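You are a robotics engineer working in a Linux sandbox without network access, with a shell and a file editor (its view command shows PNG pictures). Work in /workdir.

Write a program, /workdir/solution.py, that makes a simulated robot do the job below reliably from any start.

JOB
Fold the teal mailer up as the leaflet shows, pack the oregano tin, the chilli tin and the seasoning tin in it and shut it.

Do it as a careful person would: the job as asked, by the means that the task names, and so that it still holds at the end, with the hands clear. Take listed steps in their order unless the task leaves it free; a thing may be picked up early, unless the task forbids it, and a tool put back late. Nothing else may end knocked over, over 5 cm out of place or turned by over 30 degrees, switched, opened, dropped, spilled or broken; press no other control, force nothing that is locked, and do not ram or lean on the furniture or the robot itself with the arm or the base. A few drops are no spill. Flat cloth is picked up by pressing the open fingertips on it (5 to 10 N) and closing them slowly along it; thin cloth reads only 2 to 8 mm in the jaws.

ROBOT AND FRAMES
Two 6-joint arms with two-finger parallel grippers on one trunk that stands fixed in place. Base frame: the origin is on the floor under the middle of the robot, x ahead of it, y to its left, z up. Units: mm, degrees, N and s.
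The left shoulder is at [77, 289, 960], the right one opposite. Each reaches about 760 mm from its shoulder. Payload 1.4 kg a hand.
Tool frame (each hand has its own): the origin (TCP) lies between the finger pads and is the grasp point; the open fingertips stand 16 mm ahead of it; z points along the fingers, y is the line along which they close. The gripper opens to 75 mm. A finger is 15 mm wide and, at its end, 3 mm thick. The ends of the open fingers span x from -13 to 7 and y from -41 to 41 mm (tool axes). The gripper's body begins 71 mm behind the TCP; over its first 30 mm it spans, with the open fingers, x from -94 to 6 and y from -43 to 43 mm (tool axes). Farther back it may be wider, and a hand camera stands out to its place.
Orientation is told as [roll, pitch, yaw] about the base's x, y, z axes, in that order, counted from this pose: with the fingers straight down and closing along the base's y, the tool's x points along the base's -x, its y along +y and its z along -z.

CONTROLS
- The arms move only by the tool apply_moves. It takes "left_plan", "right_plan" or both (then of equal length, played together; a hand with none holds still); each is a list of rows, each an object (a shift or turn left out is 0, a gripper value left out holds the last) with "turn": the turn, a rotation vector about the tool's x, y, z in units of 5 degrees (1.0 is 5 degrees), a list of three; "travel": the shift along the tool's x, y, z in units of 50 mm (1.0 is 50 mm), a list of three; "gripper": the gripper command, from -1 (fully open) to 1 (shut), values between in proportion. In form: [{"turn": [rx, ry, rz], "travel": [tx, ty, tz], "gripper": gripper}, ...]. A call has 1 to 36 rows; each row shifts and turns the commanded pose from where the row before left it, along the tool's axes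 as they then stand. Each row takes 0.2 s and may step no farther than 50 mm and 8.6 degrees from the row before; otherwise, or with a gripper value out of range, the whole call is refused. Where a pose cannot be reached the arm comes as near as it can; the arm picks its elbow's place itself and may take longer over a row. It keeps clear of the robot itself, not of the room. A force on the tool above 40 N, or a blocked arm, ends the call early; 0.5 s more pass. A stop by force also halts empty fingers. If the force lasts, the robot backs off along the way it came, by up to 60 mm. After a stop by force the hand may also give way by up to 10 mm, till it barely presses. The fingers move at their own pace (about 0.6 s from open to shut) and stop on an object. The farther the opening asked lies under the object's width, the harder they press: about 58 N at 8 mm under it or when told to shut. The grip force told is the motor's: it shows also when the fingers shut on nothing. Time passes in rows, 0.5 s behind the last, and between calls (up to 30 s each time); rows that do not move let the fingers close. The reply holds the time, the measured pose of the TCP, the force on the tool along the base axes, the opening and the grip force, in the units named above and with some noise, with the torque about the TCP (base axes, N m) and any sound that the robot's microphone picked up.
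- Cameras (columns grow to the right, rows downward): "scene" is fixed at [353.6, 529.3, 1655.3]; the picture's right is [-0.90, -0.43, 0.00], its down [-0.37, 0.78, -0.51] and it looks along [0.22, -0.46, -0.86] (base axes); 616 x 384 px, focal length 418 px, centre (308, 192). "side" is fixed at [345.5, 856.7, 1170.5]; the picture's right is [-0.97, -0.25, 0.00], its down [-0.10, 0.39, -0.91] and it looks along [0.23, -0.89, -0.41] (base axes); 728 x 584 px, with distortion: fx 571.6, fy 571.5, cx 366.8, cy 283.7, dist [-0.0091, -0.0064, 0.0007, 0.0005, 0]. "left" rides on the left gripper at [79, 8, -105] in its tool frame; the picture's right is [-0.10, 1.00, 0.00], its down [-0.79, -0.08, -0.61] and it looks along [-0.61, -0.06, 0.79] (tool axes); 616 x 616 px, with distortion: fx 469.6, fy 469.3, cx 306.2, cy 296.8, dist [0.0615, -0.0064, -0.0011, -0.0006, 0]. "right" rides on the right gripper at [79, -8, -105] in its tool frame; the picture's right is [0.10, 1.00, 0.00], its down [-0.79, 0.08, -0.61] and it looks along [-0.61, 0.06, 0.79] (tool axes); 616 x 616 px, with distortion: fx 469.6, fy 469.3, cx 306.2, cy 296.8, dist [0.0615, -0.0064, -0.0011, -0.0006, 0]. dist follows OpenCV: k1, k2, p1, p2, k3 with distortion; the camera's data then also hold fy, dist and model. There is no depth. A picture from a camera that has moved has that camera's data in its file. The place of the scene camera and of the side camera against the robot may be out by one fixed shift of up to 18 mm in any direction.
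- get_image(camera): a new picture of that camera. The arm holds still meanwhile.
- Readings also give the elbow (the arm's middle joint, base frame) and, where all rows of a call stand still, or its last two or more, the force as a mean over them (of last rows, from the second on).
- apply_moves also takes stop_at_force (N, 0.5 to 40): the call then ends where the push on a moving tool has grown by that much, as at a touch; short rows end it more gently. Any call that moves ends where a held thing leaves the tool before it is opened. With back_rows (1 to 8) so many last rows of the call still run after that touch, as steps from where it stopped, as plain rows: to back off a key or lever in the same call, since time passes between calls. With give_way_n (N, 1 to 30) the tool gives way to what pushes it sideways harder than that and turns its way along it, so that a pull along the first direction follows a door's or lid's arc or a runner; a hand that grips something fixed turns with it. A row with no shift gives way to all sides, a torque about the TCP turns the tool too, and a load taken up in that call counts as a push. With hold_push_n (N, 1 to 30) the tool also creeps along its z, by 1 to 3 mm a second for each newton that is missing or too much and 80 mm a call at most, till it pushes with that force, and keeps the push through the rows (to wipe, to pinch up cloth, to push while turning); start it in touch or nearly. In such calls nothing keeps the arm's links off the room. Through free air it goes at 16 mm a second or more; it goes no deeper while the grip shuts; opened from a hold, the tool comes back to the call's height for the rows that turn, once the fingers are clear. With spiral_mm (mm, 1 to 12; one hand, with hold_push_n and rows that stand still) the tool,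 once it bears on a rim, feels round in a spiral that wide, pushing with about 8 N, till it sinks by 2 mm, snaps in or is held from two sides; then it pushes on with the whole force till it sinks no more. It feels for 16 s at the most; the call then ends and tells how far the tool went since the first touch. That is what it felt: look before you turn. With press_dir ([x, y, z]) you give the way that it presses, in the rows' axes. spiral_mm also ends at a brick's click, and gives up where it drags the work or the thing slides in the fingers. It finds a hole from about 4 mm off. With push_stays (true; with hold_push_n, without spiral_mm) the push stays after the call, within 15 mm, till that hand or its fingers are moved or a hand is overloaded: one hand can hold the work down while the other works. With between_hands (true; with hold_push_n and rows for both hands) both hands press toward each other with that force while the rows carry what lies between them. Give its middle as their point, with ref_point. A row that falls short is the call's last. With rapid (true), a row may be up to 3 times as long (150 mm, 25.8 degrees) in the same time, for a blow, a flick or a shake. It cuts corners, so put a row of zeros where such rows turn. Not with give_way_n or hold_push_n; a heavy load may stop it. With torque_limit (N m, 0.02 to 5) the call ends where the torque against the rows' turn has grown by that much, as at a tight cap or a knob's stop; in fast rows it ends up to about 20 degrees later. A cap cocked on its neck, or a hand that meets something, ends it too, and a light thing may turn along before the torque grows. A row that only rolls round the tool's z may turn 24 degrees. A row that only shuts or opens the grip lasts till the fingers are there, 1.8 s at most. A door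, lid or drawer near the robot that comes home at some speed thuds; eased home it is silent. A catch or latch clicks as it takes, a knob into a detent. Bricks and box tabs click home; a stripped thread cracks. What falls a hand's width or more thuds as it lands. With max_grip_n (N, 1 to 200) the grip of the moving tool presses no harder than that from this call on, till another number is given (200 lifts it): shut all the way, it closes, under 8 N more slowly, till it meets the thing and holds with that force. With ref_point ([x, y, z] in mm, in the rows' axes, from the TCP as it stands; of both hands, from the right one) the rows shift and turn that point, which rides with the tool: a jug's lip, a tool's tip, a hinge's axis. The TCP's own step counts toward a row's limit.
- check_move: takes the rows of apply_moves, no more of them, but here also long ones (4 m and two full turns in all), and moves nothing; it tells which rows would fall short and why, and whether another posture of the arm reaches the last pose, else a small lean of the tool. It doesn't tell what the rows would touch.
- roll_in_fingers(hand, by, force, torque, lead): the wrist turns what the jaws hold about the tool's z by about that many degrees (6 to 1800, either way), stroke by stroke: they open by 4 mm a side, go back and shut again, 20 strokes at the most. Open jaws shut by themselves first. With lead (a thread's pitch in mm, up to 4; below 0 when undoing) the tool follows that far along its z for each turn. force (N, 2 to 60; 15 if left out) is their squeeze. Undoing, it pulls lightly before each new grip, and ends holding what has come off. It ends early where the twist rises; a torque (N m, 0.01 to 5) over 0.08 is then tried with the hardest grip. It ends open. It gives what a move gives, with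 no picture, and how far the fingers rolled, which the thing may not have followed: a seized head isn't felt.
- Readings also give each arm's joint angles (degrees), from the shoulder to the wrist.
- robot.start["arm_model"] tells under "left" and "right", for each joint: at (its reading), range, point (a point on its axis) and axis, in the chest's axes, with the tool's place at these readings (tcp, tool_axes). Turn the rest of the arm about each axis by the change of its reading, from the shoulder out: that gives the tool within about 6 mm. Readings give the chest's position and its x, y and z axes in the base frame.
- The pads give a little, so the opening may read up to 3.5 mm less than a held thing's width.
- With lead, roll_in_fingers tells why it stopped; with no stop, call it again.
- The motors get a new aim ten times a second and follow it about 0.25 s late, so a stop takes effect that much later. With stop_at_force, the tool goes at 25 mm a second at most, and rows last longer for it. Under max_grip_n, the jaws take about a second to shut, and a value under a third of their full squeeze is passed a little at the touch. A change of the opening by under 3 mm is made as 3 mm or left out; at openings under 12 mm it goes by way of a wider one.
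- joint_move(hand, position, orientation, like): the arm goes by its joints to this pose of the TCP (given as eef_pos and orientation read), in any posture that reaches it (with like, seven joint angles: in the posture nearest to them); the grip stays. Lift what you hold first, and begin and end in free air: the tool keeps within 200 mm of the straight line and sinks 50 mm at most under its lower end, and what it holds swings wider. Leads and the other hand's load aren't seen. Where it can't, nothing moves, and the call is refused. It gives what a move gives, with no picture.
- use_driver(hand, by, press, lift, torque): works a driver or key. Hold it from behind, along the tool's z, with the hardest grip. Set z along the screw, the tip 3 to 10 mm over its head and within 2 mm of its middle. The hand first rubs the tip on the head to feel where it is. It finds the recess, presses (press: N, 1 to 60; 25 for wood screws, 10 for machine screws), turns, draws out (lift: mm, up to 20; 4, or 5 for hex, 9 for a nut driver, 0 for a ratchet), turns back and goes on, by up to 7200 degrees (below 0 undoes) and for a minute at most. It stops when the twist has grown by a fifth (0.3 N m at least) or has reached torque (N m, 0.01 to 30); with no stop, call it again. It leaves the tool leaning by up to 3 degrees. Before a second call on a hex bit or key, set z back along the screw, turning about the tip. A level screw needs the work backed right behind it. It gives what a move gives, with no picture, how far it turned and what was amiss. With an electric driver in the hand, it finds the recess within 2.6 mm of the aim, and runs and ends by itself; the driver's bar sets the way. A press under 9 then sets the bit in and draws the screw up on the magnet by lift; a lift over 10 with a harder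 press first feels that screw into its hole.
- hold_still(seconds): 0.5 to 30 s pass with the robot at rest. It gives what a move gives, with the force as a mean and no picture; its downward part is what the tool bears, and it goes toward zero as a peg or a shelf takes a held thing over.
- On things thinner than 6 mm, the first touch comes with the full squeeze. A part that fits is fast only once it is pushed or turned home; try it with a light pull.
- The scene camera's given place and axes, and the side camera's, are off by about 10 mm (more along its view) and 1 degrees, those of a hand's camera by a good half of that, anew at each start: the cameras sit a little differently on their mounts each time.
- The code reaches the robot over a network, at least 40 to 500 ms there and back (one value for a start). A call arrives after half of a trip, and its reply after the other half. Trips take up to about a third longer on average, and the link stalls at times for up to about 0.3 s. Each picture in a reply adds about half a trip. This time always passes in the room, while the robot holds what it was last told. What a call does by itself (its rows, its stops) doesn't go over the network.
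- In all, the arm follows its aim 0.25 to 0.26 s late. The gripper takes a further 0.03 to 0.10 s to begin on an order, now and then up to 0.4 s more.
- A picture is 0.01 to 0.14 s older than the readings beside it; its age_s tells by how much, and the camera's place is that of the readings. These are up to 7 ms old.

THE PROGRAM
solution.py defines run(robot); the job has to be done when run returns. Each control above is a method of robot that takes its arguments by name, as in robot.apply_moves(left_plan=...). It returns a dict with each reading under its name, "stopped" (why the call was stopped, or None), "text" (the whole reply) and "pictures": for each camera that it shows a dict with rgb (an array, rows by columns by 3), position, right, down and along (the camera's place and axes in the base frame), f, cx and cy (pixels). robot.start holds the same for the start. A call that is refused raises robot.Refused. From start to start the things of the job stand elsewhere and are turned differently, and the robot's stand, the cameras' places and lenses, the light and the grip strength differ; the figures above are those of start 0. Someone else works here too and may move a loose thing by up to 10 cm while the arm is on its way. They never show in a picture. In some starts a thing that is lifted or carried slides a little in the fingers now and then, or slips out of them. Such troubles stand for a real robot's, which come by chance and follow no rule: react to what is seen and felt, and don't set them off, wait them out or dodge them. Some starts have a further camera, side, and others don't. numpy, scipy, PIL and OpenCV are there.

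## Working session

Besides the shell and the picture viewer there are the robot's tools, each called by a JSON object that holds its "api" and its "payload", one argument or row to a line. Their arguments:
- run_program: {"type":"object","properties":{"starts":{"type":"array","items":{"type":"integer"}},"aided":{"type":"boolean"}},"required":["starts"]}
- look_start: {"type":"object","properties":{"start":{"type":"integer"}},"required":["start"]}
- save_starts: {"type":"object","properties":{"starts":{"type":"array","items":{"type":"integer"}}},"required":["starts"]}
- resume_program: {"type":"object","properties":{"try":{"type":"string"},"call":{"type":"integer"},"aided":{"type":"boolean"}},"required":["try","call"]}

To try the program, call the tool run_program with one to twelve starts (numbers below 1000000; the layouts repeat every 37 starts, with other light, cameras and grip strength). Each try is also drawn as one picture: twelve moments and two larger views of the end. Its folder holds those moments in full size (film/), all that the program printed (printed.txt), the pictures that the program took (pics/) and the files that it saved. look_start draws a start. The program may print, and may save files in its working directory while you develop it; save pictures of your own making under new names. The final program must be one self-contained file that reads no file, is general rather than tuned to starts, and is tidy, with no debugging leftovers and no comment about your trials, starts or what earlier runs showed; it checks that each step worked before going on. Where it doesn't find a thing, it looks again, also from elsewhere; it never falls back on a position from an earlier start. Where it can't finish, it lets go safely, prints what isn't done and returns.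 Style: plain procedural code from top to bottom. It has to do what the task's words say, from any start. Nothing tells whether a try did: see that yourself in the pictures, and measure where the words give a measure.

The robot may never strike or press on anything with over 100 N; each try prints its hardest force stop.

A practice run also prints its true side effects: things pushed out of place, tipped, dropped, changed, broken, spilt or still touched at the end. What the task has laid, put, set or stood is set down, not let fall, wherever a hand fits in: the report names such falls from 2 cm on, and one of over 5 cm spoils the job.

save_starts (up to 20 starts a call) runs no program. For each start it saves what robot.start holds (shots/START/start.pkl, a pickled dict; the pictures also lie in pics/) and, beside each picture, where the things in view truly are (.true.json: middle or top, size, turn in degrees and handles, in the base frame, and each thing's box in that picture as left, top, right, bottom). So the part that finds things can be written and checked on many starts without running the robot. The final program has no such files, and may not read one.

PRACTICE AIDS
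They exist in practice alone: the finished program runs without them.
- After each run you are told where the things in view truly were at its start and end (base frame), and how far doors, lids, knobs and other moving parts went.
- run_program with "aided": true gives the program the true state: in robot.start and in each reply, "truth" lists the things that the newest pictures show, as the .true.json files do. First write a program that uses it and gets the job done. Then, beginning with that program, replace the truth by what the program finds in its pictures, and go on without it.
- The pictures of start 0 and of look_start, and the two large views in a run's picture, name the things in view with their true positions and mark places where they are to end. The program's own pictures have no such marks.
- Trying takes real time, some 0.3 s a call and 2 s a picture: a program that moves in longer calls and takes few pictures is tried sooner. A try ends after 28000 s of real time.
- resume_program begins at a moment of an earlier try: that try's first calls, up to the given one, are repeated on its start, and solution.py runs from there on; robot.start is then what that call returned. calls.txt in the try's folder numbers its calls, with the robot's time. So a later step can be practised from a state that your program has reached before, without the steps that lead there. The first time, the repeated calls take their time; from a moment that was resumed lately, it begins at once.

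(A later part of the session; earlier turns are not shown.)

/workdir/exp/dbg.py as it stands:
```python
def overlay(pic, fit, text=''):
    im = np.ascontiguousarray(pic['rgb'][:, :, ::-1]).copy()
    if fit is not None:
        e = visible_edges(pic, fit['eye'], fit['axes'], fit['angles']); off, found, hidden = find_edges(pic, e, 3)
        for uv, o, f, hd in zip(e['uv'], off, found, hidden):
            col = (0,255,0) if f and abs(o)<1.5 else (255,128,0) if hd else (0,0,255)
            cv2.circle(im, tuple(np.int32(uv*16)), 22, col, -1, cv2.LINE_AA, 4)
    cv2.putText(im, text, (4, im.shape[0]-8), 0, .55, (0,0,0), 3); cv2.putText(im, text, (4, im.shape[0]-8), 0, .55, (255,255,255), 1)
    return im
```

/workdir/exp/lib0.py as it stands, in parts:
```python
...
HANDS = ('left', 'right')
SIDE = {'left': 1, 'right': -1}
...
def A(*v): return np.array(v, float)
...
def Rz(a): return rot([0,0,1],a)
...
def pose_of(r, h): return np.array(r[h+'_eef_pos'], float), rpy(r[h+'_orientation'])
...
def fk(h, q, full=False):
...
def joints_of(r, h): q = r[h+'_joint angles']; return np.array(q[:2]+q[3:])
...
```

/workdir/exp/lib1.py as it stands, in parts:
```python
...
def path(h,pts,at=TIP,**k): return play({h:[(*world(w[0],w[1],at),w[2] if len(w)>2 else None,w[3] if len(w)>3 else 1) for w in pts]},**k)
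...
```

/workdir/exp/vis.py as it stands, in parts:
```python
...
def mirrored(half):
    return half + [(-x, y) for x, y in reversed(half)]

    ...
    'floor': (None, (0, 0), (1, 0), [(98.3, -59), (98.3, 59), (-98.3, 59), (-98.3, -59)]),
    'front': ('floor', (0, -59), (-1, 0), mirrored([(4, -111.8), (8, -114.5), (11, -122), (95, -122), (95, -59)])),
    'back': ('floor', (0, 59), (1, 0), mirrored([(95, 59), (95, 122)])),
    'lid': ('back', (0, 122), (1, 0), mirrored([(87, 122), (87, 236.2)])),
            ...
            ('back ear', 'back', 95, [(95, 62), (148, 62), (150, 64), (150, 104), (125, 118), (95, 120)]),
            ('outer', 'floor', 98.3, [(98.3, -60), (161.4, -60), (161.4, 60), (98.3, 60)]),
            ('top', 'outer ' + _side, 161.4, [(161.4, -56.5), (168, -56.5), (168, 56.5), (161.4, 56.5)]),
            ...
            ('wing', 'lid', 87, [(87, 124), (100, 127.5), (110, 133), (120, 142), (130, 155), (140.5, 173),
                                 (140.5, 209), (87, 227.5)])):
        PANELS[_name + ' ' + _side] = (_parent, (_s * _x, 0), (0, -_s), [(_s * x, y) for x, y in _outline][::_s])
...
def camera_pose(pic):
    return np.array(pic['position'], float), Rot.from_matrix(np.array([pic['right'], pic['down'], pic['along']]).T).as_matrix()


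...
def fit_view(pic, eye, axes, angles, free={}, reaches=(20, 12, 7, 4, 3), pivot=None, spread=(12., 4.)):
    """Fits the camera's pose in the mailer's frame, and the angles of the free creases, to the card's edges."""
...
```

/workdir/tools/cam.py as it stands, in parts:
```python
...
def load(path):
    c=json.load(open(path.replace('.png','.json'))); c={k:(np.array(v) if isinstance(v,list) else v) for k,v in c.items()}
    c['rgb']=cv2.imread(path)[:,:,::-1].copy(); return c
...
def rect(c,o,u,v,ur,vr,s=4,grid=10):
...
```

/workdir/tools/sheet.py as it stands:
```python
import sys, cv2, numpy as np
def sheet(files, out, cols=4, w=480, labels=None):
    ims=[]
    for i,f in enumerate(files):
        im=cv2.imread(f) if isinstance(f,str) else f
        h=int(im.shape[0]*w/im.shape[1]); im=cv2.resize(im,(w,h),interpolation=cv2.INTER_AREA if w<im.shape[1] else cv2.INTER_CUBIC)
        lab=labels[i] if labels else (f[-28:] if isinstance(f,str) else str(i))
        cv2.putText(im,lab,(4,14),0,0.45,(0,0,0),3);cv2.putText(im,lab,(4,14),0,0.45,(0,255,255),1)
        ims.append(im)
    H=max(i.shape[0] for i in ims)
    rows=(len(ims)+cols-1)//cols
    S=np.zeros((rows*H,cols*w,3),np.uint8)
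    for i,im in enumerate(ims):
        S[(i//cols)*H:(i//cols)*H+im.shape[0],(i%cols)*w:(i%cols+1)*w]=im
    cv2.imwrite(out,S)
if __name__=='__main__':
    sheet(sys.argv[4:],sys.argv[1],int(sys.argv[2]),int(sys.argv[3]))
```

```bash
cd /workdir; cat runs/009_start27/log.txt | cut -c1-200 | head -20; ls runs/009_start27/pics | head; python3 - <<'E'
import pickle,cv2,sys
sys.path.insert(0,'tools')
from sheet import sheet
ims=[];lab=[]
for s in (27,6):
    d=pickle.load(open(f'runs/009_start{s}/data.pkl','rb'))
    for k in (0,1,2,22,23,24):
        ims.append(d[k][2]['rgb'][:,:,::-1].copy()); lab.append(f'{s} {k} {d[k][0]}')
sheet(ims,'view/a.png',4,480,lab)
print(d[0][1].keys(), d[0][2].keys())
E
```

```text
#1 t2  m24 R[371.4  37.9 174.5] e[ 1.5 -0.1  0.5] F[1.3 3.8 1.9] w75 | M[304.  -9. 741.] y-100 t0  
#2 t4  m37 L[-36.6  78.6  42. ] e[ 0.3 -1.4  1.9] F[-3.3 -5.8  1.6] w75 | M[304.  -9. 741.] y-100 t0  
#3 pic ('left',) M[304.  -9. 741.] y-100 t0 
#4 t7  m43 L[-84.   47.1  54.5] e[ 0.3 -0.6 -2.3] F[ 1.9  3.7 -0.2] w0 | M[304.  -9. 741.] y-100 t0  
#5 pic ('left',) M[304.  -9. 741.] y-100 t0 
#6 t11  m46 L[-117.2  -58.1  102. ] e[-0.1 -0.6 -1.8] F[0.1 2.4 0.3] w75 | M[304.  -9. 741.] y-100 t0  
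#7 pic ('left',) M[304.  -9. 741.] y-100 t0 
#8 t15  m29 L[80.5 35.8 84.5] e[0.5 0.8 2.7] F[-6.3 -7.2 -0.2] w0 | M[304.  -9. 741.] y-100 t0  
#9 pic ('left',) M[304.  -9. 741.] y-100 t0 
#10 t18  m23 L[-36.2 -86.2  89.1] e[-0.4  0.6 -1.4] F[ 3.   4.6 -0.2] w75 | M[304.  -9. 741.] y-100 t0  
#11 pic ('left',) M[304.  -9. 741.] y-100 t0 
#12 t21  m21 L[-160.    -3.5   73.2] e[-0.3  0.8  0. ] F[ 1.3 -3.1  1.5] w0 | M[304.  -9. 741.] y-100 t0  
#13 pic ('left',) M[304.  -9. 741.] y-100 t0 
#14 t24  m47 L[-15.7 -58.8 112.8] e[ 0.2 -0.8 -0.4] F[-0.8  1.3  0.3] w75 | M[304.  -9. 741.] y-100 t0  
#15 pic ('left',) M[304.  -9. 741.] y-100 t0 
#16 t26  m43 L[-129.5   54.6   97.8] e[2.  0.6 1.1] F[-0.5  0.4 -0.9] w0 | M[304.  -9. 741.] y-100 t0  
#17 pic ('left',) M[304.  -9. 741.] y-100 t0 
#18 t30  m38 L[-121.2  -93.5  114. ] e[-0.9  0.2 -0.8] F[ 1.   1.2 -1.3] w75 | M[304.  -9. 741.] y-100 t0  
#19 pic ('left',) M[304.  -9. 741.] y-100 t0 
#20 t32  m23 L[-118.2  -95.3  110.8] e[ 0.  0. -0.] F[ 1.4 -0.1  0.5] w0 | M[304.  -9. 741.] y-100 t0  left hand out of reach, approached as far as the arm can: row 2 (row 2: the arm would meet the ro
000_left.json
000_left.png
000_right.json
000_right.png
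000_scene.json
000_scene.png
000_side.json
000_side.png
003_left.json
003_left.png
dict_keys(['stopped', 'text', 'time', 'left_eef_pos', 'left_orientation', 'left_force', 'left_wrist_torque', 'left_width', 'left_grasp_force', 'left_joint angles', 'left_elbow', 'right_eef_pos', 'right_orientation', 'right_force', 'right_wrist_torque', 'right_width', 'right_grasp_force', 'right_joint angles', 'right_elbow', "left joints allow a turn about the tool's z of", 'chest position', 'chest axes']) dict_keys(['position', 'right', 'down', 'along', 'f', 'cx', 'cy', 'fy', 'dist', 'model', 'age_s', 'rgb'])
```

View /workdir/view/a.png

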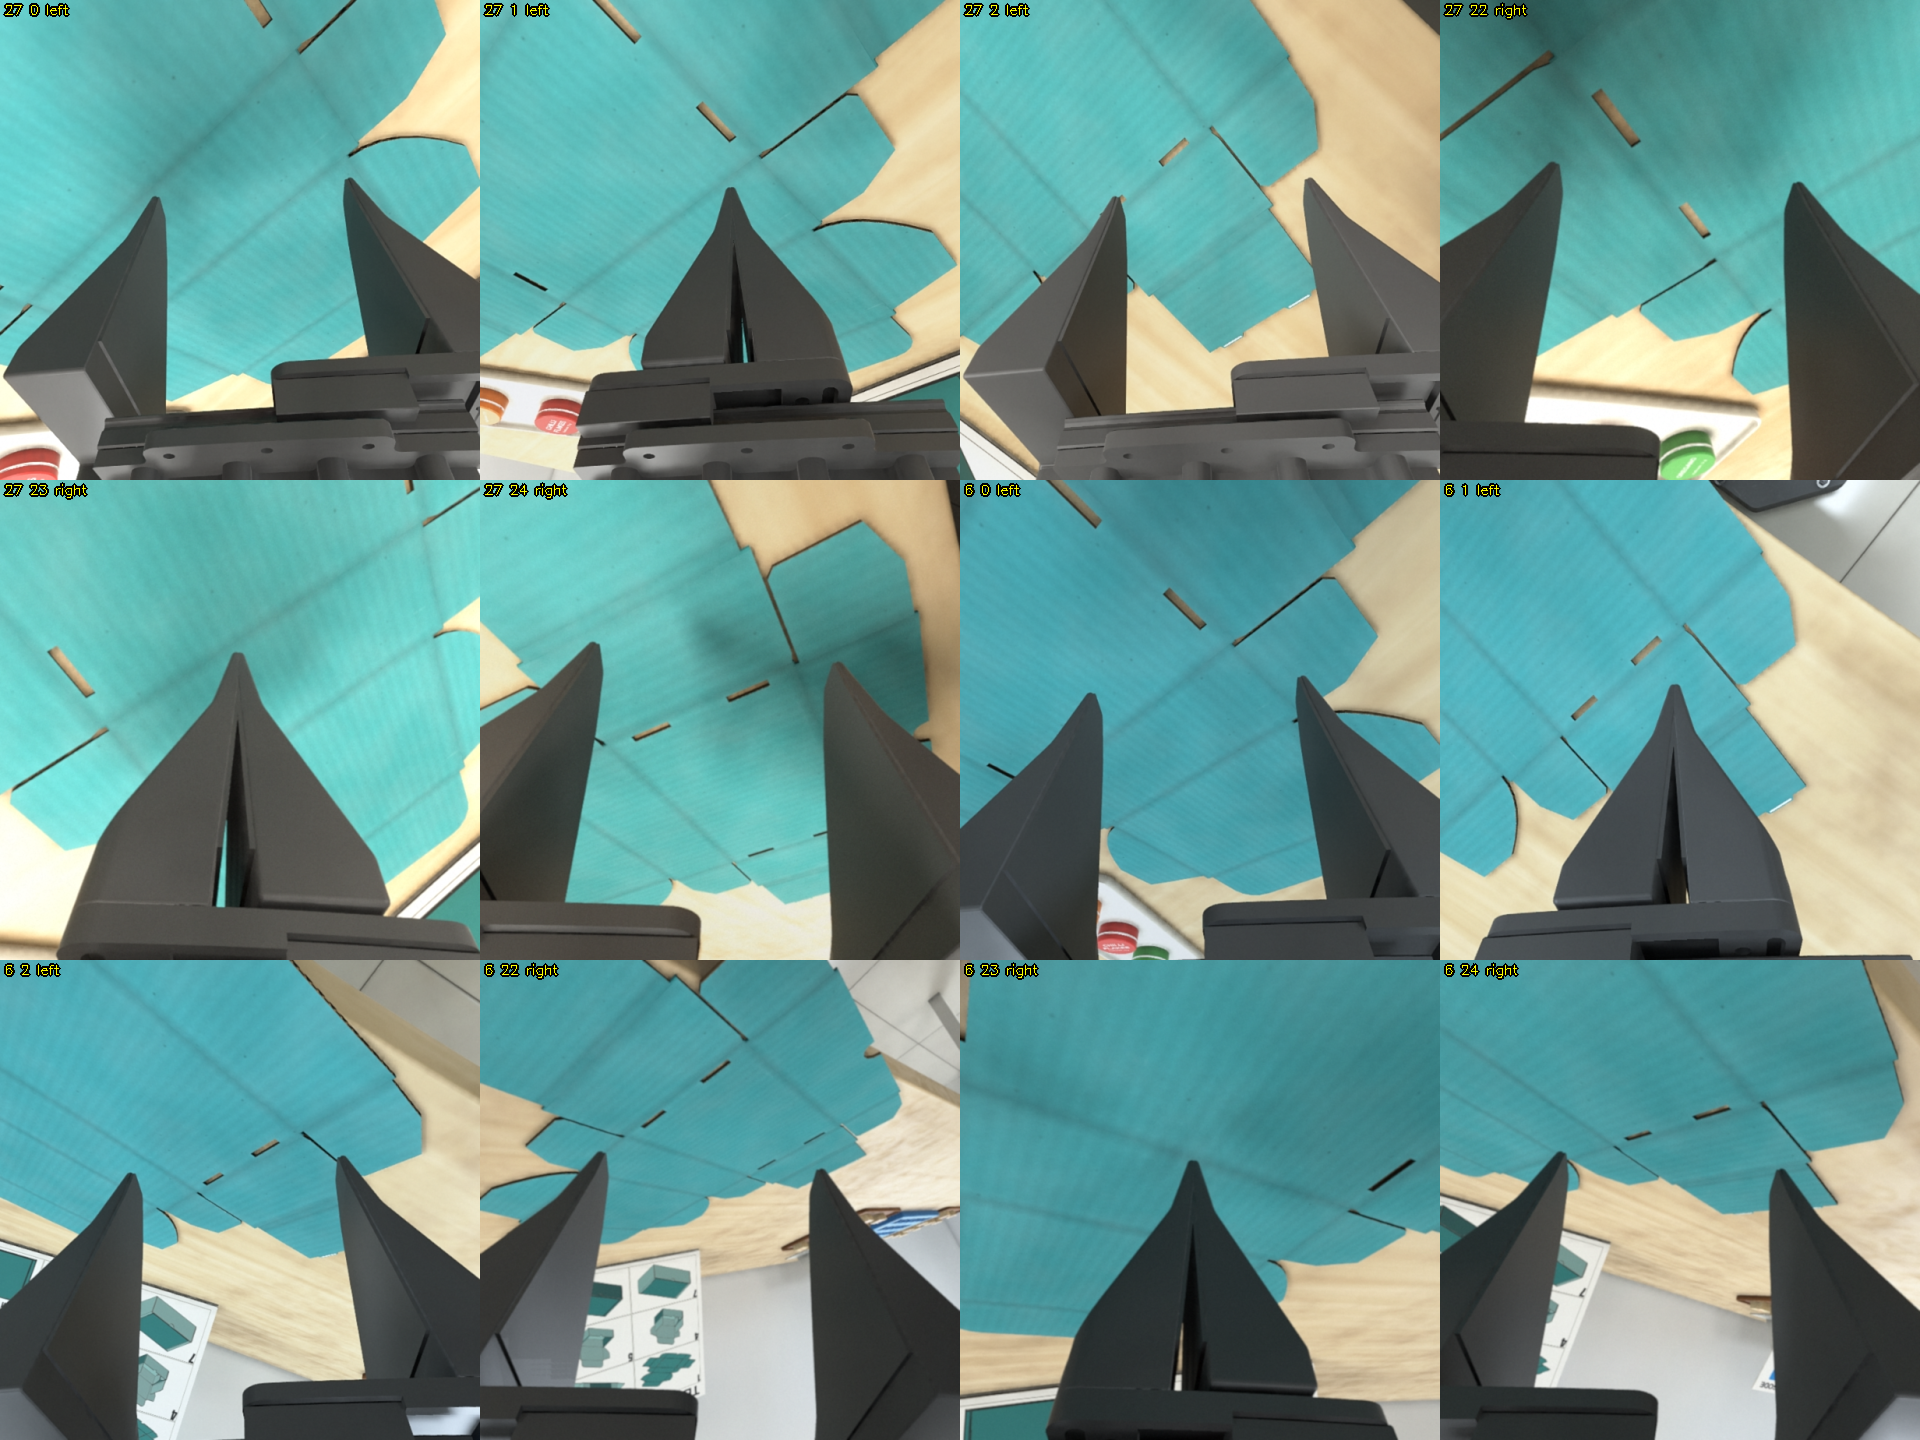

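```bash
cd /workdir; mkdir -p an; python3 - <<'E'
import re
s=open('exp/vis.py').read()
s=s.replace("(140.5, 209), (87, 227.5)","(140.5, 210.5), (87, 229)")
s=s.replace("(11, -122), (95, -122), (95, -59)]","(11, -122), (95.6, -122), (95.6, -59)]").replace("mirrored([(95, 59), (95, 122)])","mirrored([(95.6, 59), (95.6, 122)])")
s=s.replace("[(98.3, -60), (161.4, -60), (161.4, 60), (98.3, 60)]","[(98.3, -60.5), (161.4, -60.5), (161.4, 60.5), (98.3, 60.5)]")
open('exp/vis.py','w').write(s)
E
cat > an/a1.py <<'E'
import sys; sys.path.insert(0,'tools')
exec(open('exp/lib0.py').read()); exec(open('exp/vis.py').read()); exec(open('exp/dbg.py').read())
from sheet import sheet
out={}
for s in (27,6,4):
    d=pickle.load(open(f'runs/009_start{s}/data.pkl','rb')); ims=[]; out[s]=[]
    corr={}
    for h,r,pic,(o,F),cmd in d:
        e,ax=camera_pose(pic); p,R=pose_of(r,h)
        best=None
        rng=np.random.default_rng(0)
        for k in range(8):
            e0,ax0=F.T@(e-o),F.T@ax
            if h in corr and k<2: e0=e0+ax0@corr[h][0]; ax0=ax0@corr[h][1]
            if k: e0=e0+rng.normal(0,4,3); ax0=ax0@Rot.from_rotvec(np.radians(rng.normal(0,1.5,3))).as_matrix()
            f=fit_view(pic,e0,ax0,{},reaches=(30,20,12,7,4,3,3))
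            if f and (best is None or f['good']>best['good']): best=f
            if best and best['good']>.85*best['seen']: break
        f=best
        if f and f['good']>.7*f['seen'] and f['good']>80: corr[h]=((F.T@ax).T@(f['eye']-F.T@(e-o)),(F.T@ax).T@f['axes'])
        et,at=o+F@f['eye'],F@f['axes']
        print(s,h[0],f['good'],f['seen'],'sd',np.sqrt(np.diag(f['cov']))[:6].round(1),'dp',et-e,'dR',np.degrees(Rot.from_matrix(at@ax.T).as_rotvec()),'q',joints_of(r,h), 'cam',R.T@(e-p) if len(out[s])%22==0 else '')
        out[s].append((h,joints_of(r,h),p,R,e,ax,et,at,f['good'],f['seen'],f['cov'],F,np.array(r[h+'_force'])))
pickle.dump(out,open('an/poses.pkl','wb'))
E
python3 an/a1.py | cut -c1-200 | head -70
```

```text
27 l 84 88 sd [1.8 0.6 1.8 0.3 0.2 0.2] dp [-11.1   2.7   6.2] dR [0.7 0.5 2.7] q [ 46.7  50.8  74.   51.2 103.3  -0.8] cam [  77.9    7.4 -104.6]
27 l 160 165 sd [0.5 0.5 0.9 0.1 0.1 0.1] dp [-10.4   3.7  10.4] dR [1.2 1.2 2.9] q [ 37.5  37.7  93.1  44.4  87.1 -12.1] cam 
27 l 76 89 sd [2.4 2.1 2.1 0.5 0.6 0.2] dp [ 6.9 -6.8 10.8] dR [2.1 2.1 2.6] q [ 19.9  10.9 128.6  39.4  68.5  60.2] cam 
27 l 120 132 sd [1.  0.6 1.1 0.2 0.2 0.1] dp [10.1 -4.8  5.7] dR [2.5 1.4 3.2] q [48.2 46.2 73.4 56.  83.4 88.4] cam 
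27 l 108 124 sd [2.  1.9 3.8 0.4 0.3 0.3] dp [ 2.9 -3.3  5.2] dR [0.8 0.8 3.2] q [ 62.6   0.8 138.6  24.1 112.1  95. ] cam 
27 l 107 126 sd [2.8 1.1 0.6 0.2 0.7 0.1] dp [ 9.2 -8.5 13.4] dR [2.4 1.8 2.4] q [13.9 43.3 91.6 66.2 70.6 30.9] cam 
27 l 157 173 sd [1.6 0.5 1.3 0.2 0.2 0.2] dp [-2.3  0.8 10. ] dR [1.3 1.9 3. ] q [ 47.1   6.  128.   24.1  84.3  55.8] cam 
27 l 116 122 sd [2.1 1.1 1.6 0.3 0.5 0.2] dp [-2.2 -6.3  8.1] dR [0.7 1.1 2.7] q [ 27.8  25.8 101.4  44.3  93.   41.5] cam 
27 l 156 180 sd [1.1 0.7 1.1 0.1 0.1 0.1] dp [-11.    6.3  -1.4] dR [-0.2 -0.4  2.4] q [ 69.6   0.4 137.   34.5 128.4  20.9] cam 
27 l 170 208 sd [1.  0.7 1.1 0.1 0.1 0.1] dp [-10.9   8.1  -1.9] dR [-0.3 -0.2  2.4] q [ 70.9  -1.2 139.8  30.5 128.   15.8] cam 
27 l 158 166 sd [1.1 0.6 1.1 0.1 0.2 0.1] dp [-9.3  0.9  9.2] dR [0.9 0.8 3. ] q [38.9 26.8 97.3 52.9 96.1  0.8] cam 
27 l 78 90 sd [1.5 2.  0.4 0.4 0.3 0.1] dp [11.2 -5.7  6. ] dR [3.2 0.8 2.6] q [43.8 52.3 71.3 69.7 62.6 74.2] cam 
27 l 117 122 sd [1.  2.2 1.1 0.2 0.3 0.3] dp [-6.8 15.2  8.7] dR [2.  2.9 2.3] q [ 41.2  47.2  71.5  50.2  57.1 -31.4] cam 
27 l 111 113 sd [2.2 1.3 2.3 0.3 0.5 0.2] dp [-6.8 12.5 10.1] dR [2.  1.  3.2] q [60.  28.3 95.9 49.5 73.6 -2.5] cam 
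27 l 92 96 sd [1.5 1.  1.2 0.3 0.4 0.1] dp [-6.6  5.3 11.3] dR [1.8 0.4 2.9] q [54.8 37.3 92.9 52.7 78.2  6.1] cam 
27 l 159 184 sd [0.5 0.3 0.6 0.1 0.1 0.1] dp [-14.    5.5   2.4] dR [-0.4  1.4  2.4] q [ 38.7  10.4 136.7   5.   99.6 -12.7] cam 
27 l 140 144 sd [1.1 2.  1.1 0.3 0.3 0.3] dp [-10.6  18.4   5.4] dR [1.4 1.9 3. ] q [ 51.7  31.4  90.5  38.9  73.7 -27.5] cam 
27 l 101 110 sd [1.  0.9 0.9 0.3 0.2 0.1] dp [ 3.3 -3.5  8.2] dR [2.6 0.7 3.1] q [56.3 44.9 83.8 50.7 78.3 63. ] cam 
27 l 89 186 sd [4.2 2.9 3.9 0.4 0.4 0.5] dp [-8.3  6.5  4.4] dR [1.1 1.8 2.9] q [ 54.2  13.1 134.    5.3  78.   19.7] cam 
27 l 105 116 sd [1.2 2.9 1.7 0.3 0.3 0.4] dp [-8.8  8.7  9.9] dR [1.2 2.2 2.6] q [ 39.9  34.6  87.5  44.1  74.3 -12.4] cam 
27 l 129 161 sd [0.5 0.6 0.8 0.2 0.1 0.1] dp [-7.6 -0.6 12.7] dR [1.3 1.6 3. ] q [ 28.2  15.  130.9  29.7  76.    6.3] cam 
27 l 149 149 sd [0.9 0.6 1.2 0.2 0.2 0.1] dp [ 2.2 -2.4  5.4] dR [0.9 1.2 3.1] q [ 57.6  31.8  92.1  36.3 108.7  89.8] cam 
27 r 84 92 sd [1.2 0.6 1.4 0.3 0.5 0.1] dp [17.1 -0.7 -6.6] dR [ 2.2 -0.1 -3.1] q [ 33.9  16.1 135.4  19.5  88.6  77.4] cam [  80.5   -8.5 -104. ]
27 r 77 78 sd [1.1 0.5 0.9 0.2 0.2 0.1] dp [ 13.8   2.7 -10.1] dR [ 1.9  0.3 -2.6] q [ 24.   30.6 113.3  28.5  67.8  63.6] cam 
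27 r 137 155 sd [0.3 0.6 0.5 0.2 0.1 0.1] dp [ -1.9  21.9 -14. ] dR [ 2.4 -0.7 -3.3] q [ 35.1  13.2 131.3  34.7  84.4 -17.3] cam 
27 r 77 86 sd [0.5 1.6 0.8 0.3 0.2 0.2] dp [-13.2  22.3  -7.4] dR [ 2.4  0.8 -2.8] q [ 53.8  35.7  97.7  36.7  75.4 -34.8] cam 
27 r 101 105 sd [0.5 1.3 1.8 0.2 0.3 0.1] dp [ -8.3  20.6 -16.4] dR [ 3.6  0.2 -2.6] q [ 50.8  18.8 119.7  29.3 102.2 -36.9] cam 
27 r 99 102 sd [3.1 1.1 2.3 0.4 0.3 0.5] dp [16.8 14.1  1.3] dR [ 3.4  0.3 -2.5] q [ 44.7  27.8  99.7  26.9 103.3  47. ] cam 
27 r 127 146 sd [3.2 1.  1.7 0.3 0.3 0.5] dp [17.7 10.5  5.8] dR [ 3.5  0.5 -2.3] q [ 44.3  18.7 140.6 -17.3  94.3  63.5] cam 
27 r 60 67 sd [0.7 0.8 1.7 0.4 0.3 0.1] dp [15.2  6.2 -9.5] dR [ 2.7 -0.3 -3. ] q [ 35.6  20.1 124.1  35.1  89.2  51.9] cam 
27 r 187 228 sd [0.6 0.9 0.9 0.1 0.1 0.1] dp [10.  19.7  1.4] dR [ 2.7 -0.2 -1.8] q [ 22.8 -24.6 155.3  22.1  69.6   1.8] cam 
27 r 64 68 sd [3.1 2.1 3.5 0.6 0.4 0.7] dp [14.3 16.1 -6.8] dR [ 3.3  0.  -2.6] q [ 42.5  32.4 110.1  20.9  92.5  30.9] cam 
27 r 86 103 sd [2.4 1.8 3.7 0.4 0.4 0.4] dp [ 6.6 22.4  1.1] dR [ 4.1  1.6 -2.1] q [ 71.1  22.8 115.2  17.7 115.9  30.8] cam 
27 r 112 122 sd [1.4 1.2 2.5 0.3 0.2 0.2] dp [18.5  0.9  5.3] dR [ 4.2 -0.6 -1.6] q [ 35.5  -6.1 149.2   7.2 109.4  59. ] cam 
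27 r 73 81 sd [2.1 2.1 2.5 0.4 0.7 0.4] dp [ 6.8 22.8 -5.4] dR [ 1.7  0.8 -2.8] q [37.4 50.4 67.5 50.2 69.8  8.6] cam 
27 r 75 81 sd [1.3 3.3 3.5 0.6 0.7 0.5] dp [-10.9  20.9 -10.4] dR [ 2.5  1.5 -2.6] q [ 66.9  41.1  78.5  53.8  90.8 -20.6] cam 
27 r 23 24 sd [3.9 2.8 5.8 1.  1.7 0.4] dp [11.  -0.9 -7.6] dR [ 2.6  0.3 -2.7] q [ 44.9  35.9 105.3  30.6  81.5  87.8] cam 
27 r 85 87 sd [0.9 1.  1.3 0.3 0.3 0.3] dp [-11.   23.8  -8.9] dR [ 3.   1.6 -2.5] q [ 68.8  34.4 103.6  23.8  95.9 -18.7] cam 
27 r 68 74 sd [2.5 2.1 0.9 0.5 0.7 0.1] dp [  8.    1.6 -20. ] dR [-0.2 -0.4 -2.5] q [ -2.1  34.5 110.6  55.1  52.3  48.9] cam 
27 r 63 77 sd [1.  0.9 1.7 0.4 0.2 0.2] dp [16.7  5.  -3.6] dR [ 3.   1.1 -2.7] q [ 51.8  34.4 105.5  27.9  87.5  74.5] cam 
27 r 72 74 sd [1.7 1.3 3.4 0.4 0.6 0.4] dp [13.7 -4.7 -6.9] dR [ 2.8 -0.  -3.1] q [ 38.4  32.8 106.3  39.8  89.9  89.4] cam 
27 r 39 40 sd [0.8 3.2 0.6 0.8 0.2 0.2] dp [  8.9  -7.6 -10.7] dR [ 2.3 -0.1 -3. ] q [ 43.2  29.7 106.9  40.3  76.2 104.7] cam 
27 r 60 62 sd [1.7 1.1 1.3 0.4 0.6 0.1] dp [  7.6  14.9 -15.6] dR [ 1.  -0.2 -2.6] q [ 25.3  28.4 132.8  31.1  58.5  27.2] cam 
27 r 57 62 sd [1.2 1.6 0.7 0.4 0.3 0.2] dp [ 10.2  -3.9 -11.2] dR [ 2.3  0.4 -2.6] q [ 44.   34.  104.6  35.1  71.5  95.6] cam 
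6 l 119 123 sd [0.5 0.6 0.8 0.1 0.2 0.1] dp [ 1.   5.  -3.1] dR [1.8 4.1 1.5] q [ 20.7  62.2  47.4  66.5  85.1 -34.3] cam [  77.5    8.  -105.3]
6 l 109 113 sd [2.7 1.1 1.2 0.3 0.6 0.1] dp [ 8.2  0.3 -0.7] dR [-0.3  4.2  1.4] q [ 2.6 42.2 81.3 64.6 70.  36.1] cam 
6 l 135 150 sd [1.4 0.3 1.7 0.2 0.2 0.2] dp [ 7.   4.2 -7.5] dR [0.8 3.8 1.5] q [ 26.5   8.9 130.8  13.8  96.1  55.5] cam 
6 l 162 185 sd [1.2 0.5 0.9 0.1 0.1 0.1] dp [ 4.1  1.  -1.8] dR [1.3 4.3 1.4] q [ 21.2  22.9 105.   34.8  74.5  25.9] cam 
6 l 86 94 sd [2.3 1.2 1.5 0.4 0.5 0.3] dp [ 3.6  1.9 -2.8] dR [0.3 4.2 1.4] q [12.4 55.7 50.7 64.5 90.1 21.2] cam 
6 l 201 241 sd [0.5 0.3 0.9 0.1 0.1 0.1] dp [ 7.3  8.9 -6.6] dR [1.  3.4 1.5] q [ 30.    2.2 138.6   5.3 110.9 -27.7] cam 
6 l 248 288 sd [0.4 0.3 0.8 0.1 0.1 0.1] dp [  7.3   6.9 -10.8] dR [1.1 3.8 1.4] q [ 27.   -2.9 149.8  -4.3  92.  -54.6] cam 
6 l 148 154 sd [0.7 0.8 1.  0.2 0.1 0.1] dp [ 4.2  4.5 -1.3] dR [1.4 3.8 1.6] q [ 20.4  49.   60.3  65.5  94.9 -22.8] cam 
6 l 105 107 sd [1.5 1.6 2.3 0.4 0.4 0.2] dp [ 3.6  8.6 -1.7] dR [3.1 3.  1.7] q [ 37.   38.1  80.3  64.2  73.6 -31.5] cam 
6 l 69 75 sd [1.7 2.1 1.4 0.6 0.4 0.1] dp [ 4.1  6.3 -0.6] dR [2.6 2.9 1.6] q [ 33.6  49.5  71.5  66.7  81.1 -20.3] cam 
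6 l 139 153 sd [0.6 0.4 0.5 0.1 0.1 0.1] dp [ 3.8  5.5 -7.5] dR [0.4 4.3 1.5] q [ 14.7  29.5 109.   12.8  86.2 -38.7] cam 
6 l 141 143 sd [1.  2.1 1.1 0.3 0.3 0.3] dp [ 3.4  9.8 -6.1] dR [2.8 3.9 1.6] q [ 32.3  47.2  63.5  58.8  68.  -52.8] cam 
6 l 72 78 sd [1.8 0.8 0.7 0.2 0.5 0.2] dp [ 7.6  5.9 -3.1] dR [2.5 3.1 1.9] q [36.7 56.8 62.2 65.9 79.5 37.9] cam 
6 l 134 142 sd [1.2 0.3 1.3 0.1 0.2 0.1] dp [ 2.3  5.5 -3.2] dR [2.  4.3 1.4] q [ 26.2  26.5 113.2  23.9  65.6 -13.1] cam 
6 l 163 193 sd [0.5 0.3 0.4 0.1 0.1 0.1] dp [3.8 1.1 0.3] dR [0.6 4.1 1.6] q [  7.9  39.8  90.7  51.   75.9 -19.6] cam 
6 l 156 157 sd [0.8 0.6 0.9 0.1 0.1 0.1] dp [ 8.1  6.7 -9.1] dR [1.7 3.7 1.6] q [37.3 39.1 81.6 33.7 99.  65.3] cam 
6 l 94 97 sd [0.9 2.2 1.  0.4 0.2 0.3] dp [ 4.5 12.  -7.5] dR [2.6 3.1 2. ] q [ 35.1  44.6  86.2  41.1  84.2 -63.2] cam 
6 l 69 75 sd [0.9 0.9 1.2 0.1 0.3 0.2] dp [  7.3   7.8 -10.5] dR [1.9 3.4 1.6] q [ 32.7  40.7  93.8  23.6  97.  -65.3] cam 
6 l 90 98 sd [0.9 0.3 0.7 0.1 0.2 0.1] dp [ 7.1  8.  -3.9] dR [2.5 3.1 2. ] q [39.8 52.  66.8 56.6 94.  36.9] cam 
6 l 113 129 sd [0.6 0.4 0.9 0.2 0.3 0.1] dp [ 6.   1.2 -4.3] dR [0.1 4.  1.7] q [ 12.3  30.  109.   24.3  93.9  48.8] cam 
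6 l 84 85 sd [2.4 1.2 0.8 0.3 0.5 0.2] dp [ 7.5  1.4 -2.5] dR [1.4 4.2 1.8] q [18.5 59.3 52.7 66.8 72.6 48.1] cam 
6 l 82 82 sd [1.1 1.5 1.6 0.2 0.4 0.2] dp [ 6.   9.8 -3. ] dR [2.9 2.9 1.9] q [ 38.1  54.4  66.7  59.3  90.5 -32.9] cam 
6 r 249 294 sd [0.5 0.4 0.6 0.1 0.1 0.1] dp [ 9.  -0.  -4.9] dR [-0.6  1.2  2.7] q [ 26.7   7.3 129.3  12.   71.5   6.2] cam [  79.8   -9.2 -104.4]
6 r 69 72 sd [3.2 2.3 3.  0.5 0.3 0.7] dp [11.9 -5.3 -8.9] dR [-0.3  2.5  2.1] q [37.8 68.8 41.9 52.6 92.6 31.5] cam 
6 r 147 169 sd [1.4 0.6 1.3 0.2 0.2 0.2] dp [15.6 -5.2 -8.7] dR [-2.5  2.7  2.3] q [ 58.   51.8  66.6  34.4 112.7  22.8] cam 
6 r 114 127 sd [0.9 0.8 1.2 0.2 0.2 0.2] dp [ 8.  -8.9 -5.4] dR [-0.6  3.   3.1] q [ 33.9  25.3 111.4  14.5 111.   62.5] cam Exception ignored on flushing sys.stdout:
BrokenPipeError: [Errno 32] Broken pipe
```

```bash
cd /workdir; python3 an/a1.py > an/a1.txt; cat > an/a2.py <<'E'
exec(open('exp/lib0.py').read())
from scipy.optimize import least_squares
np.set_printoptions(precision=2)
D=pickle.load(open('an/poses.pkl','rb'))
def axes_of(h,q):
    p,R=fk(h,q); J=[]
    for k in range(6):
        dq=np.zeros(6); dq[k]=.01; p2,R2=fk(h,q+dq)
        J.append(np.r_[(p2-p)/.01, Rot.from_matrix(R2@R.T).as_rotvec()/np.radians(.01)])
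    return np.array(J).T
def height(h,q):
    p,R,(p0,p1,p2,w)=fk(h,q,True)
    return 1.4*(p0[2]+p1[2])/2+1.0*(p1[2]+p2[2])/2+.45*p2[2]+.4*w[2]+.7*(w+R@A(5,0,60))[2]
def grav(h,q):
    return np.array([(height(h,q+.01*np.eye(6)[k])-height(h,q))/np.radians(.01)*9.81e-3 for k in range(6)])
for mode in ('off','off+flex','off+flex+base','all'):
  print(mode)
  for s in D:
    for h in HANDS:
        d=[x for x in D[s] if x[0]==h and x[8]>.75*x[9] and x[8]>55]
        G=[grav(h,x[1]) for x in d]
        def res(x,raw=False):
            out=[]
            for (hh,q,p,R,e,ax,et,at,g,n,cov,F,f),tau in zip(d,G):
                dq=x[:6]-(x[12:18]*tau if 'flex' in mode or mode=='all' else 0)
                if mode=='all': dq=dq+x[24:30]*np.radians(q-A(30,30,100,30,90,0))
                p0,R0_=fk(h,q); p1,R1=fk(h,q+dq)
                dR=R1@R0_.T; pt=p1+(p-p0); Rt=dR@R
                if 'base' in mode or mode=='all':
                    B=Rot.from_rotvec(np.radians(x[21:24])).as_matrix(); b=A(60,300*SIDE[h],960)
                    pt=b+B@(pt-b)+x[18:21]; Rt=B@Rt
                ec=pt+Rt@(R.T@(e-p)+x[6:9]); ac=Rt@Rot.from_rotvec(np.radians(x[9:12])).as_matrix()@R.T@ax
                r=np.r_[F.T@(et-ec),np.degrees(Rot.from_matrix(F.T@at@ac.T@F).as_rotvec())]
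                if raw:
                    tip=ax.T@(p+R@A(0,0,16)-e); out.append(np.r_[et+at@tip-(ec+ac@tip),r[3:]])
                else:
                    C=cov[:6,:6]+np.diag([.5]*3+[.1]*3)**2; out.append(np.linalg.solve(np.linalg.cholesky(C),r))
            if raw: return np.array(out)
            return np.r_[np.concatenate(out),x[:6]/2,x[6:9]/8,x[9:12]/1.5,x[12:18]/1.,x[18:21]/5,x[21:24]/1,x[24:30]/2]
        r=least_squares(res,np.zeros(30),loss='soft_l1'); x=r.x; e=res(x,True)
        print(s,h[0],len(d),'rms',np.sqrt((e**2).mean(0)),'off',x[:6],'cam',x[6:12],'flex',x[12:18],*(['base',x[18:24]] if mode in('off+flex+base','all') else []),*(['gain',x[24:]] if mode=='all' else []))
E
python3 an/a2.py
```

```text
off
27 l 21 rms [1.81 2.59 1.   0.28 0.37 0.29] off [-0.92  0.47  0.28  1.2   0.24  1.88] cam [  4.13  -6.17 -10.05  -0.15  -0.44  -0.32] flex [0. 0. 0. 0. 0. 0.]
27 r 20 rms [1.11 1.43 1.62 0.32 0.34 0.27] off [ 0.34 -0.9   1.96 -3.18 -1.69  2.87] cam [-17.42   4.82   9.12   0.19  -0.06   0.66] flex [0. 0. 0. 0. 0. 0.]
6 l 22 rms [2.25 3.44 2.85 0.31 0.43 0.23] off [-1.26  2.63 -2.83  3.6  -0.1   0.35] cam [ 0.09  0.27  1.72  0.19  0.67 -0.22] flex [0. 0. 0. 0. 0. 0.]
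6 r 21 rms [1.55 1.73 1.51 0.19 0.29 0.26] off [-1.15  1.19 -1.18  1.52 -1.63 -1.79] cam [-5.82  1.48  7.09 -0.2   1.05 -1.32] flex [0. 0. 0. 0. 0. 0.]
4 l 22 rms [1.73 2.23 2.38 0.29 0.23 0.24] off [ 0.51 -1.09  2.48 -3.8  -0.33  0.45] cam [-0.47 -2.13 -0.34  0.28 -0.53  0.07] flex [0. 0. 0. 0. 0. 0.]
4 r 20 rms [4.47 4.96 2.1  0.48 0.68 0.55] off [-0.35 -0.04  1.93  0.14  2.4   0.76] cam [-3.72 -0.31 -7.49 -0.4  -0.39  0.47] flex [0. 0. 0. 0. 0. 0.]
off+flex
27 l 21 rms [1.52 2.47 0.91 0.26 0.36 0.29] off [-0.91  0.2  -1.4   1.2   0.28  1.96] cam [ 4.05 -6.28 -8.84 -0.15 -0.36 -0.25] flex [ 0.   -0.    0.39  0.45  0.53  0.14]
27 r 20 rms [0.99 1.52 1.37 0.27 0.32 0.28] off [ 0.33 -2.11  2.33 -2.9  -1.69  2.81] cam [-17.81   4.98  11.11   0.27   0.07   0.68] flex [-0.    0.09 -0.06  0.29  1.19 -0.01]
6 l 22 rms [1.92 3.45 1.58 0.39 0.44 0.26] off [-1.21  3.84 -4.5   3.44 -0.12  0.39] cam [ 0.35  0.02  1.63  0.11  0.79 -0.28] flex [-0.   -0.11  0.33  0.4   0.9   0.04]
6 r 21 rms [1.42 1.57 1.35 0.14 0.33 0.26] off [-1.13  1.37 -2.27  1.43 -1.59 -1.7 ] cam [-5.85  1.09  7.84 -0.22  1.05 -1.4 ] flex [ 0.   -0.03  0.24  0.48  0.21 -0.08]
4 l 22 rms [1.33 1.98 1.6  0.31 0.22 0.25] off [ 0.37 -2.83  2.97 -3.81 -0.49  0.27] cam [-1.72 -2.61  0.99  0.19 -0.26  0.06] flex [-0.    0.12 -0.01  0.13  0.55 -0.06]
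4 r 20 rms [3.33 5.06 2.42 0.57 0.71 0.57] off [-0.3  -1.42 -2.3   0.5   2.67  0.76] cam [-4.59 -0.45 -4.28 -0.76 -0.36  0.57] flex [-0.    0.08  0.88  0.42  0.62  0.08]
off+flex+base
27 l 21 rms [0.57 0.74 0.6  0.19 0.22 0.22] off [ 0.15 -0.52  1.07  0.79 -0.1   2.79] cam [  5.16  -7.19 -10.13  -0.3   -0.39  -0.42] flex [-0.    0.04  0.1   0.4   0.59  0.03] base [ 9.98  3.49 -1.22 -0.08 -0.45 -0.02]
27 r 20 rms [0.78 1.11 0.75 0.21 0.3  0.24] off [-0.32 -1.07  0.38 -2.28 -1.41  2.  ] cam [-17.21   5.37  12.5    0.23   0.15   0.68] flex [0.   0.06 0.   0.32 0.85 0.09] base [-7.33 -1.32  1.17  0.19  0.46 -0.09]
6 l 22 rms [0.79 0.84 0.55 0.12 0.14 0.15] off [-0.06  0.06  0.2   3.98 -0.27  1.14] cam [ 1.53  0.22  5.41  0.    0.37 -0.61] flex [-0.    0.08 -0.06  0.85  1.67 -0.08] base [15.5   2.41 -5.98 -0.24 -1.18 -0.01]
6 r 21 rms [0.75 0.87 0.74 0.13 0.29 0.25] off [-0.7  -0.01  0.14  1.05 -2.17 -1.54] cam [-4.8   1.16  8.61 -0.23  0.89 -1.26] flex [0.   0.04 0.09 0.49 1.32 0.05] base [ 6.32  1.56 -1.16 -0.13 -0.75 -0.19]
4 l 22 rms [0.52 0.73 0.75 0.14 0.16 0.18] off [-0.14 -0.49  0.73 -3.21 -0.65  0.02] cam [-2.84 -2.29  2.19  0.25 -0.11  0.13] flex [-0.    0.06  0.02  0.24  1.09  0.04] base [-9.77 -0.4   0.69 -0.01 -0.52  0.01]
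4 r 20 rms [0.9  4.31 0.47 0.13 0.09 0.47] off [ 1.42 -0.03  0.25  0.88  2.04  2.54] cam [-1.97  3.44 -1.71 -0.23 -0.5   0.7 ] flex [0.   0.03 0.09 0.4  0.97 0.66] base [ 11.22 -19.63  -0.17  -0.1   -0.57   0.23]
all
27 l 21 rms [0.56 0.67 0.53 0.18 0.19 0.14] off [ 0.25 -0.13 -0.04  1.35 -0.14  2.73] cam [ 5.48 -6.95 -9.64 -0.25 -0.48 -0.43] flex [-0.    0.04  0.13  0.51  0.23  0.15] base [ 8.34  4.97 -2.15  0.01 -0.44 -0.05] gain [-0.49  0.16  0.24  0.21 -0.17  0.11]
27 r 20 rms [0.77 1.03 0.75 0.19 0.29 0.24] off [-0.29  0.03 -0.28 -2.22 -1.52  2.  ] cam [-17.13   5.34  12.87   0.22   0.05   0.66] flex [ 0.   -0.04  0.08  0.26 -0.03 -0.02] base [-8.4  -1.96  1.97  0.06  0.46 -0.08] gain [-0.31  0.69  0.03  0.   -0.42  0.03]
6 l 22 rms [0.68 0.83 0.5  0.12 0.13 0.12] off [-0.07  0.67  0.28  3.73 -0.31  1.17] cam [ 1.45  0.19  4.4  -0.    0.31 -0.6 ] flex [ 0.    0.01 -0.12  1.06  0.36  0.13] base [14.53  2.91 -5.43 -0.03 -0.85  0.01] gain [-0.52  0.18 -0.12  0.2  -0.37  0.08]
6 r 21 rms [0.76 0.74 0.67 0.11 0.26 0.25] off [-0.63 -0.01 -0.34  1.24 -2.25 -1.49] cam [-4.76  1.12  8.26 -0.25  0.83 -1.29] flex [-0.    0.05  0.11  0.45 -0.2  -0.01] base [ 5.57  0.86 -1.25 -0.33 -0.67 -0.18] gain [-0.41  0.06  0.23  0.11 -0.55  0.01]
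4 l 22 rms [0.49 0.69 0.66 0.14 0.14 0.14] off [-0.19 -0.2  -0.06 -2.79 -0.7   0.03] cam [-2.73 -2.14  2.37  0.25 -0.19  0.14] flex [-0.    0.05  0.06  0.09  0.27  0.09] base [-11.38   0.11   0.13   0.07  -0.41   0.03] gain [-0.47  0.15  0.11 -0.09 -0.33  0.08]
4 r 20 rms [0.92 4.23 0.44 0.14 0.08 0.45] off [ 1.55  0.69 -0.55  0.84  1.95  2.52] cam [-2.07  3.5  -2.   -0.24 -0.51  0.77] flex [0.   0.01 0.12 0.76 0.22 0.23] base [  9.64 -21.31   0.77  -0.26  -0.57   0.26] gain [-0.52  0.23  0.38  0.51 -0.27 -0.09]
```

```bash
cd /workdir
python3 - <<'E'
import json,glob
t=json.load(open('shots/4/pics/000_scene.true.json')) if glob.glob('shots/4/pics/000_scene.true.json') else None
print(glob.glob('shots/4/*'),glob.glob('shots/4/pics/*'))
print(json.dumps(t)[:3000])
E
```

```text
['shots/4/start.pkl', 'shots/4/pics'] ['shots/4/pics/000_scene.png', 'shots/4/pics/000_left.json', 'shots/4/pics/000_left.png', 'shots/4/pics/000_side.true.json', 'shots/4/pics/000_scene.json', 'shots/4/pics/000_scene.true.json', 'shots/4/pics/000_right.true.json', 'shots/4/pics/000_right.png', 'shots/4/pics/000_left.true.json', 'shots/4/pics/000_side.json', 'shots/4/pics/000_right.json', 'shots/4/pics/000_side.png']
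{"time_s": 0.0, "things": [{"name": "teal mailer", "centre": [411.0, 109.0, 741.0], "size": [196.0, 118.0, 3.0], "yaw": -91.0, "tilt": 0, "foot_top_z": [740.0, 743.0], "box": [289, 204, 356, 282]}, {"name": "oregano tin", "centre": [463.0, -213.0, 753.0], "size": [47.0, 47.0, 18.0], "yaw": -61.0, "tilt": 0, "foot_top_z": [744.0, 762.0], "box": [305, 135, 324, 151]}, {"name": "teal mailer inside", "top": [415.0, 109.0, 743.0], "size": [152.0, 91.0], "yaw": -91.0}, {"name": "chilli tin", "centre": [535.0, -185.0, 753.0], "size": [47.0, 47.0, 18.0], "yaw": -78.0, "tilt": 0, "foot_top_z": [744.0, 762.0], "box": [276, 139, 295, 156]}, {"name": "seasoning tin", "centre": [608.0, -156.0, 753.0], "size": [47.0, 47.0, 18.0], "yaw": -64.0, "tilt": 0, "foot_top_z": [744.0, 762.0], "box": [245, 144, 265, 161]}, {"name": "teal mailer front wall", "centre": [321.0, 110.0, 741.0], "moves": "turns", "axis": [0.01, 1.0, 0.0], "pivot": [352.0, 110.0, 741.0], "now": 0.0, "shut_open": [90.0, 0.0], "box": [353, 209, 387, 284]}, {"name": "teal mailer right front ear", "centre": [321.0, -11.0, 741.0], "handles": [[324.0, -32.0, 741.0]], "moves": "turns", "axis": [-1.0, 0.01, 0.0], "pivot": [319.0, 16.0, 741.0], "now": -0.0, "shut_open": [90.0, 0.0], "box": [358, 193, 384, 212]}, {"name": "teal mailer right outer wall", "centre": [410.0, -21.0, 741.0], "moves": "turns", "axis": [-1.0, 0.01, 0.0], "pivot": [410.0, 11.0, 741.0], "now": -0.0, "shut_open": [90.0, 0.0], "box": [302, 186, 358, 208]}, {"name": "teal mailer right inner wall", "centre": [409.0, -90.0, 741.0], "handles": [[409.0, -113.0, 741.0]], "moves": "turns", "axis": [-1.0, 0.01, 0.0], "pivot": [409.0, -59.0, 741.0], "now": 0.0, "shut_open": [90.0, 0.0], "box": [308, 168, 356, 188]}, {"name": "teal mailer left front ear", "centre":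 [324.0, 232.0, 741.0], "handles": [[328.0, 252.0, 741.0]], "moves": "turns", "axis": [1.0, -0.01, 0.0], "pivot": [321.0, 205.0, 741.0], "now": -0.0, "shut_open": [90.0, 0.0], "box": [354, 280, 386, 309]}, {"name": "teal mailer right wall top", "centre": [409.0, -55.0, 741.0], "moves": "turns", "axis": [-1.0, 0.01, 0.0], "pivot": [409.0, -52.0, 741.0], "now": 0.0, "shut_open": [90.0, 0.0], "box": [307, 184, 356, 189]}, {"name": "narrow packing tray", "centre": [535.0, -185.0, 745.0], "size": [120.0, 250.0, 11.0], "yaw": -68.0, "tilt": 0, "foot_top_z": [740.0, 751.0], "box": [234, 129, 338, 173]}, {"name": "teal mailer back wall", "centre": [502.0, 108.0, 741.0], "moves": "turns", "axis": [-0.01, -1.0, 0.0], "pivot": [470.0, 109.0, 741.0], "now": -0.0, "shut_open": [90.0, 0.0], "box": [256, 203, 302, 275]}, {"name": "teal mailer left outer wall", "centre": [413.0, 239.0, 741.0], "moves": "turns", "axis": [1.0, -0.01, 0.0], "pivot": [412.0, 208.0, 741.0], "now": -0.0, "shut_open": [90.0, 0.0], "box": [284, 276, 354, 312]}, {"name": "teal mailer right back ear", "centre": [499.0, -13.0, 741.0], "handles": [[495.0, -33.0, 741.0]], "moves": "turns", "axis": [-1.0, 0.01, 0.0], "pivot": [
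```

```bash
cd /workdir; cat > an/lay.py <<'E'
import sys,glob; sys.path.insert(0,'tools')
exec(open('exp/lib0.py').read()); exec(open('exp/vis.py').read())
from sheet import sheet; from cam import load,rect
ims=[];L={}
for s in range(37):
    T={}
    for f in glob.glob(f'shots/{s}/pics/*.true.json'):
        for t in json.load(open(f))['things']: T[t['name']]=t
    L[s]=T
    c=load(f'shots/{s}/pics/000_scene.png')
    im=rect(c,(0,0,740),(0,-1,0),(1,0,0),(-700,600),(50,950),s=.3,grid=0)
    def px(p): return (int((-p[1]+700)*.3),int((950-p[0])*.3))
    for n,t in T.items():
        if 'size' in t and 'centre' in t and 'tin' not in n:
            q=[A(*t['centre'][:2])+Rz(t['yaw'])[:2,:2]@A(a*t['size'][0]/2,b*t['size'][1]/2) for a,b in((1,1),(1,-1),(-1,-1),(-1,1))]
            cv2.polylines(im,[np.array([px(p) for p in q])],True,(0,0,255),1)
    cv2.drawMarker(im,px((360,0)),(255,0,0),cv2.MARKER_CROSS,14,2)
    ims.append(im)
    tr=T.get('narrow packing tray'); m=T['teal mailer']
    print(s,m['centre'][:2],m['yaw'],'tray',tr['centre'][:2],tr['yaw'],[ (n,t['centre'][:2]) for n,t in T.items() if 'mailer' not in n and 'tin' not in n.split() and 'tray' not in n and 'centre' in t][:3])
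pickle.dump(L,open('an/layouts.pkl','wb'))
sheet(ims[:20],'view/a.png',5,390,[str(i) for i in range(20)]); sheet(ims[20:],'view/b.png',5,390,[str(i) for i in range(20,37)])
E
python3 an/lay.py | cut -c1-170
```

```text
Traceback (most recent call last):
  File "/workdir/an/lay.py", line 20, in <module>
    print(s,m['centre'][:2],m['yaw'],'tray',tr['centre'][:2],tr['yaw'],[ (n,t['centre'][:2]) for n,t in T.items() if 'mailer' not in n and 'tin' not in n.split() and 'tray' not in n and 'centre' in t][:3])
                                            ~~^^^^^^^^^^
TypeError: 'NoneType' object is not subscriptable
```

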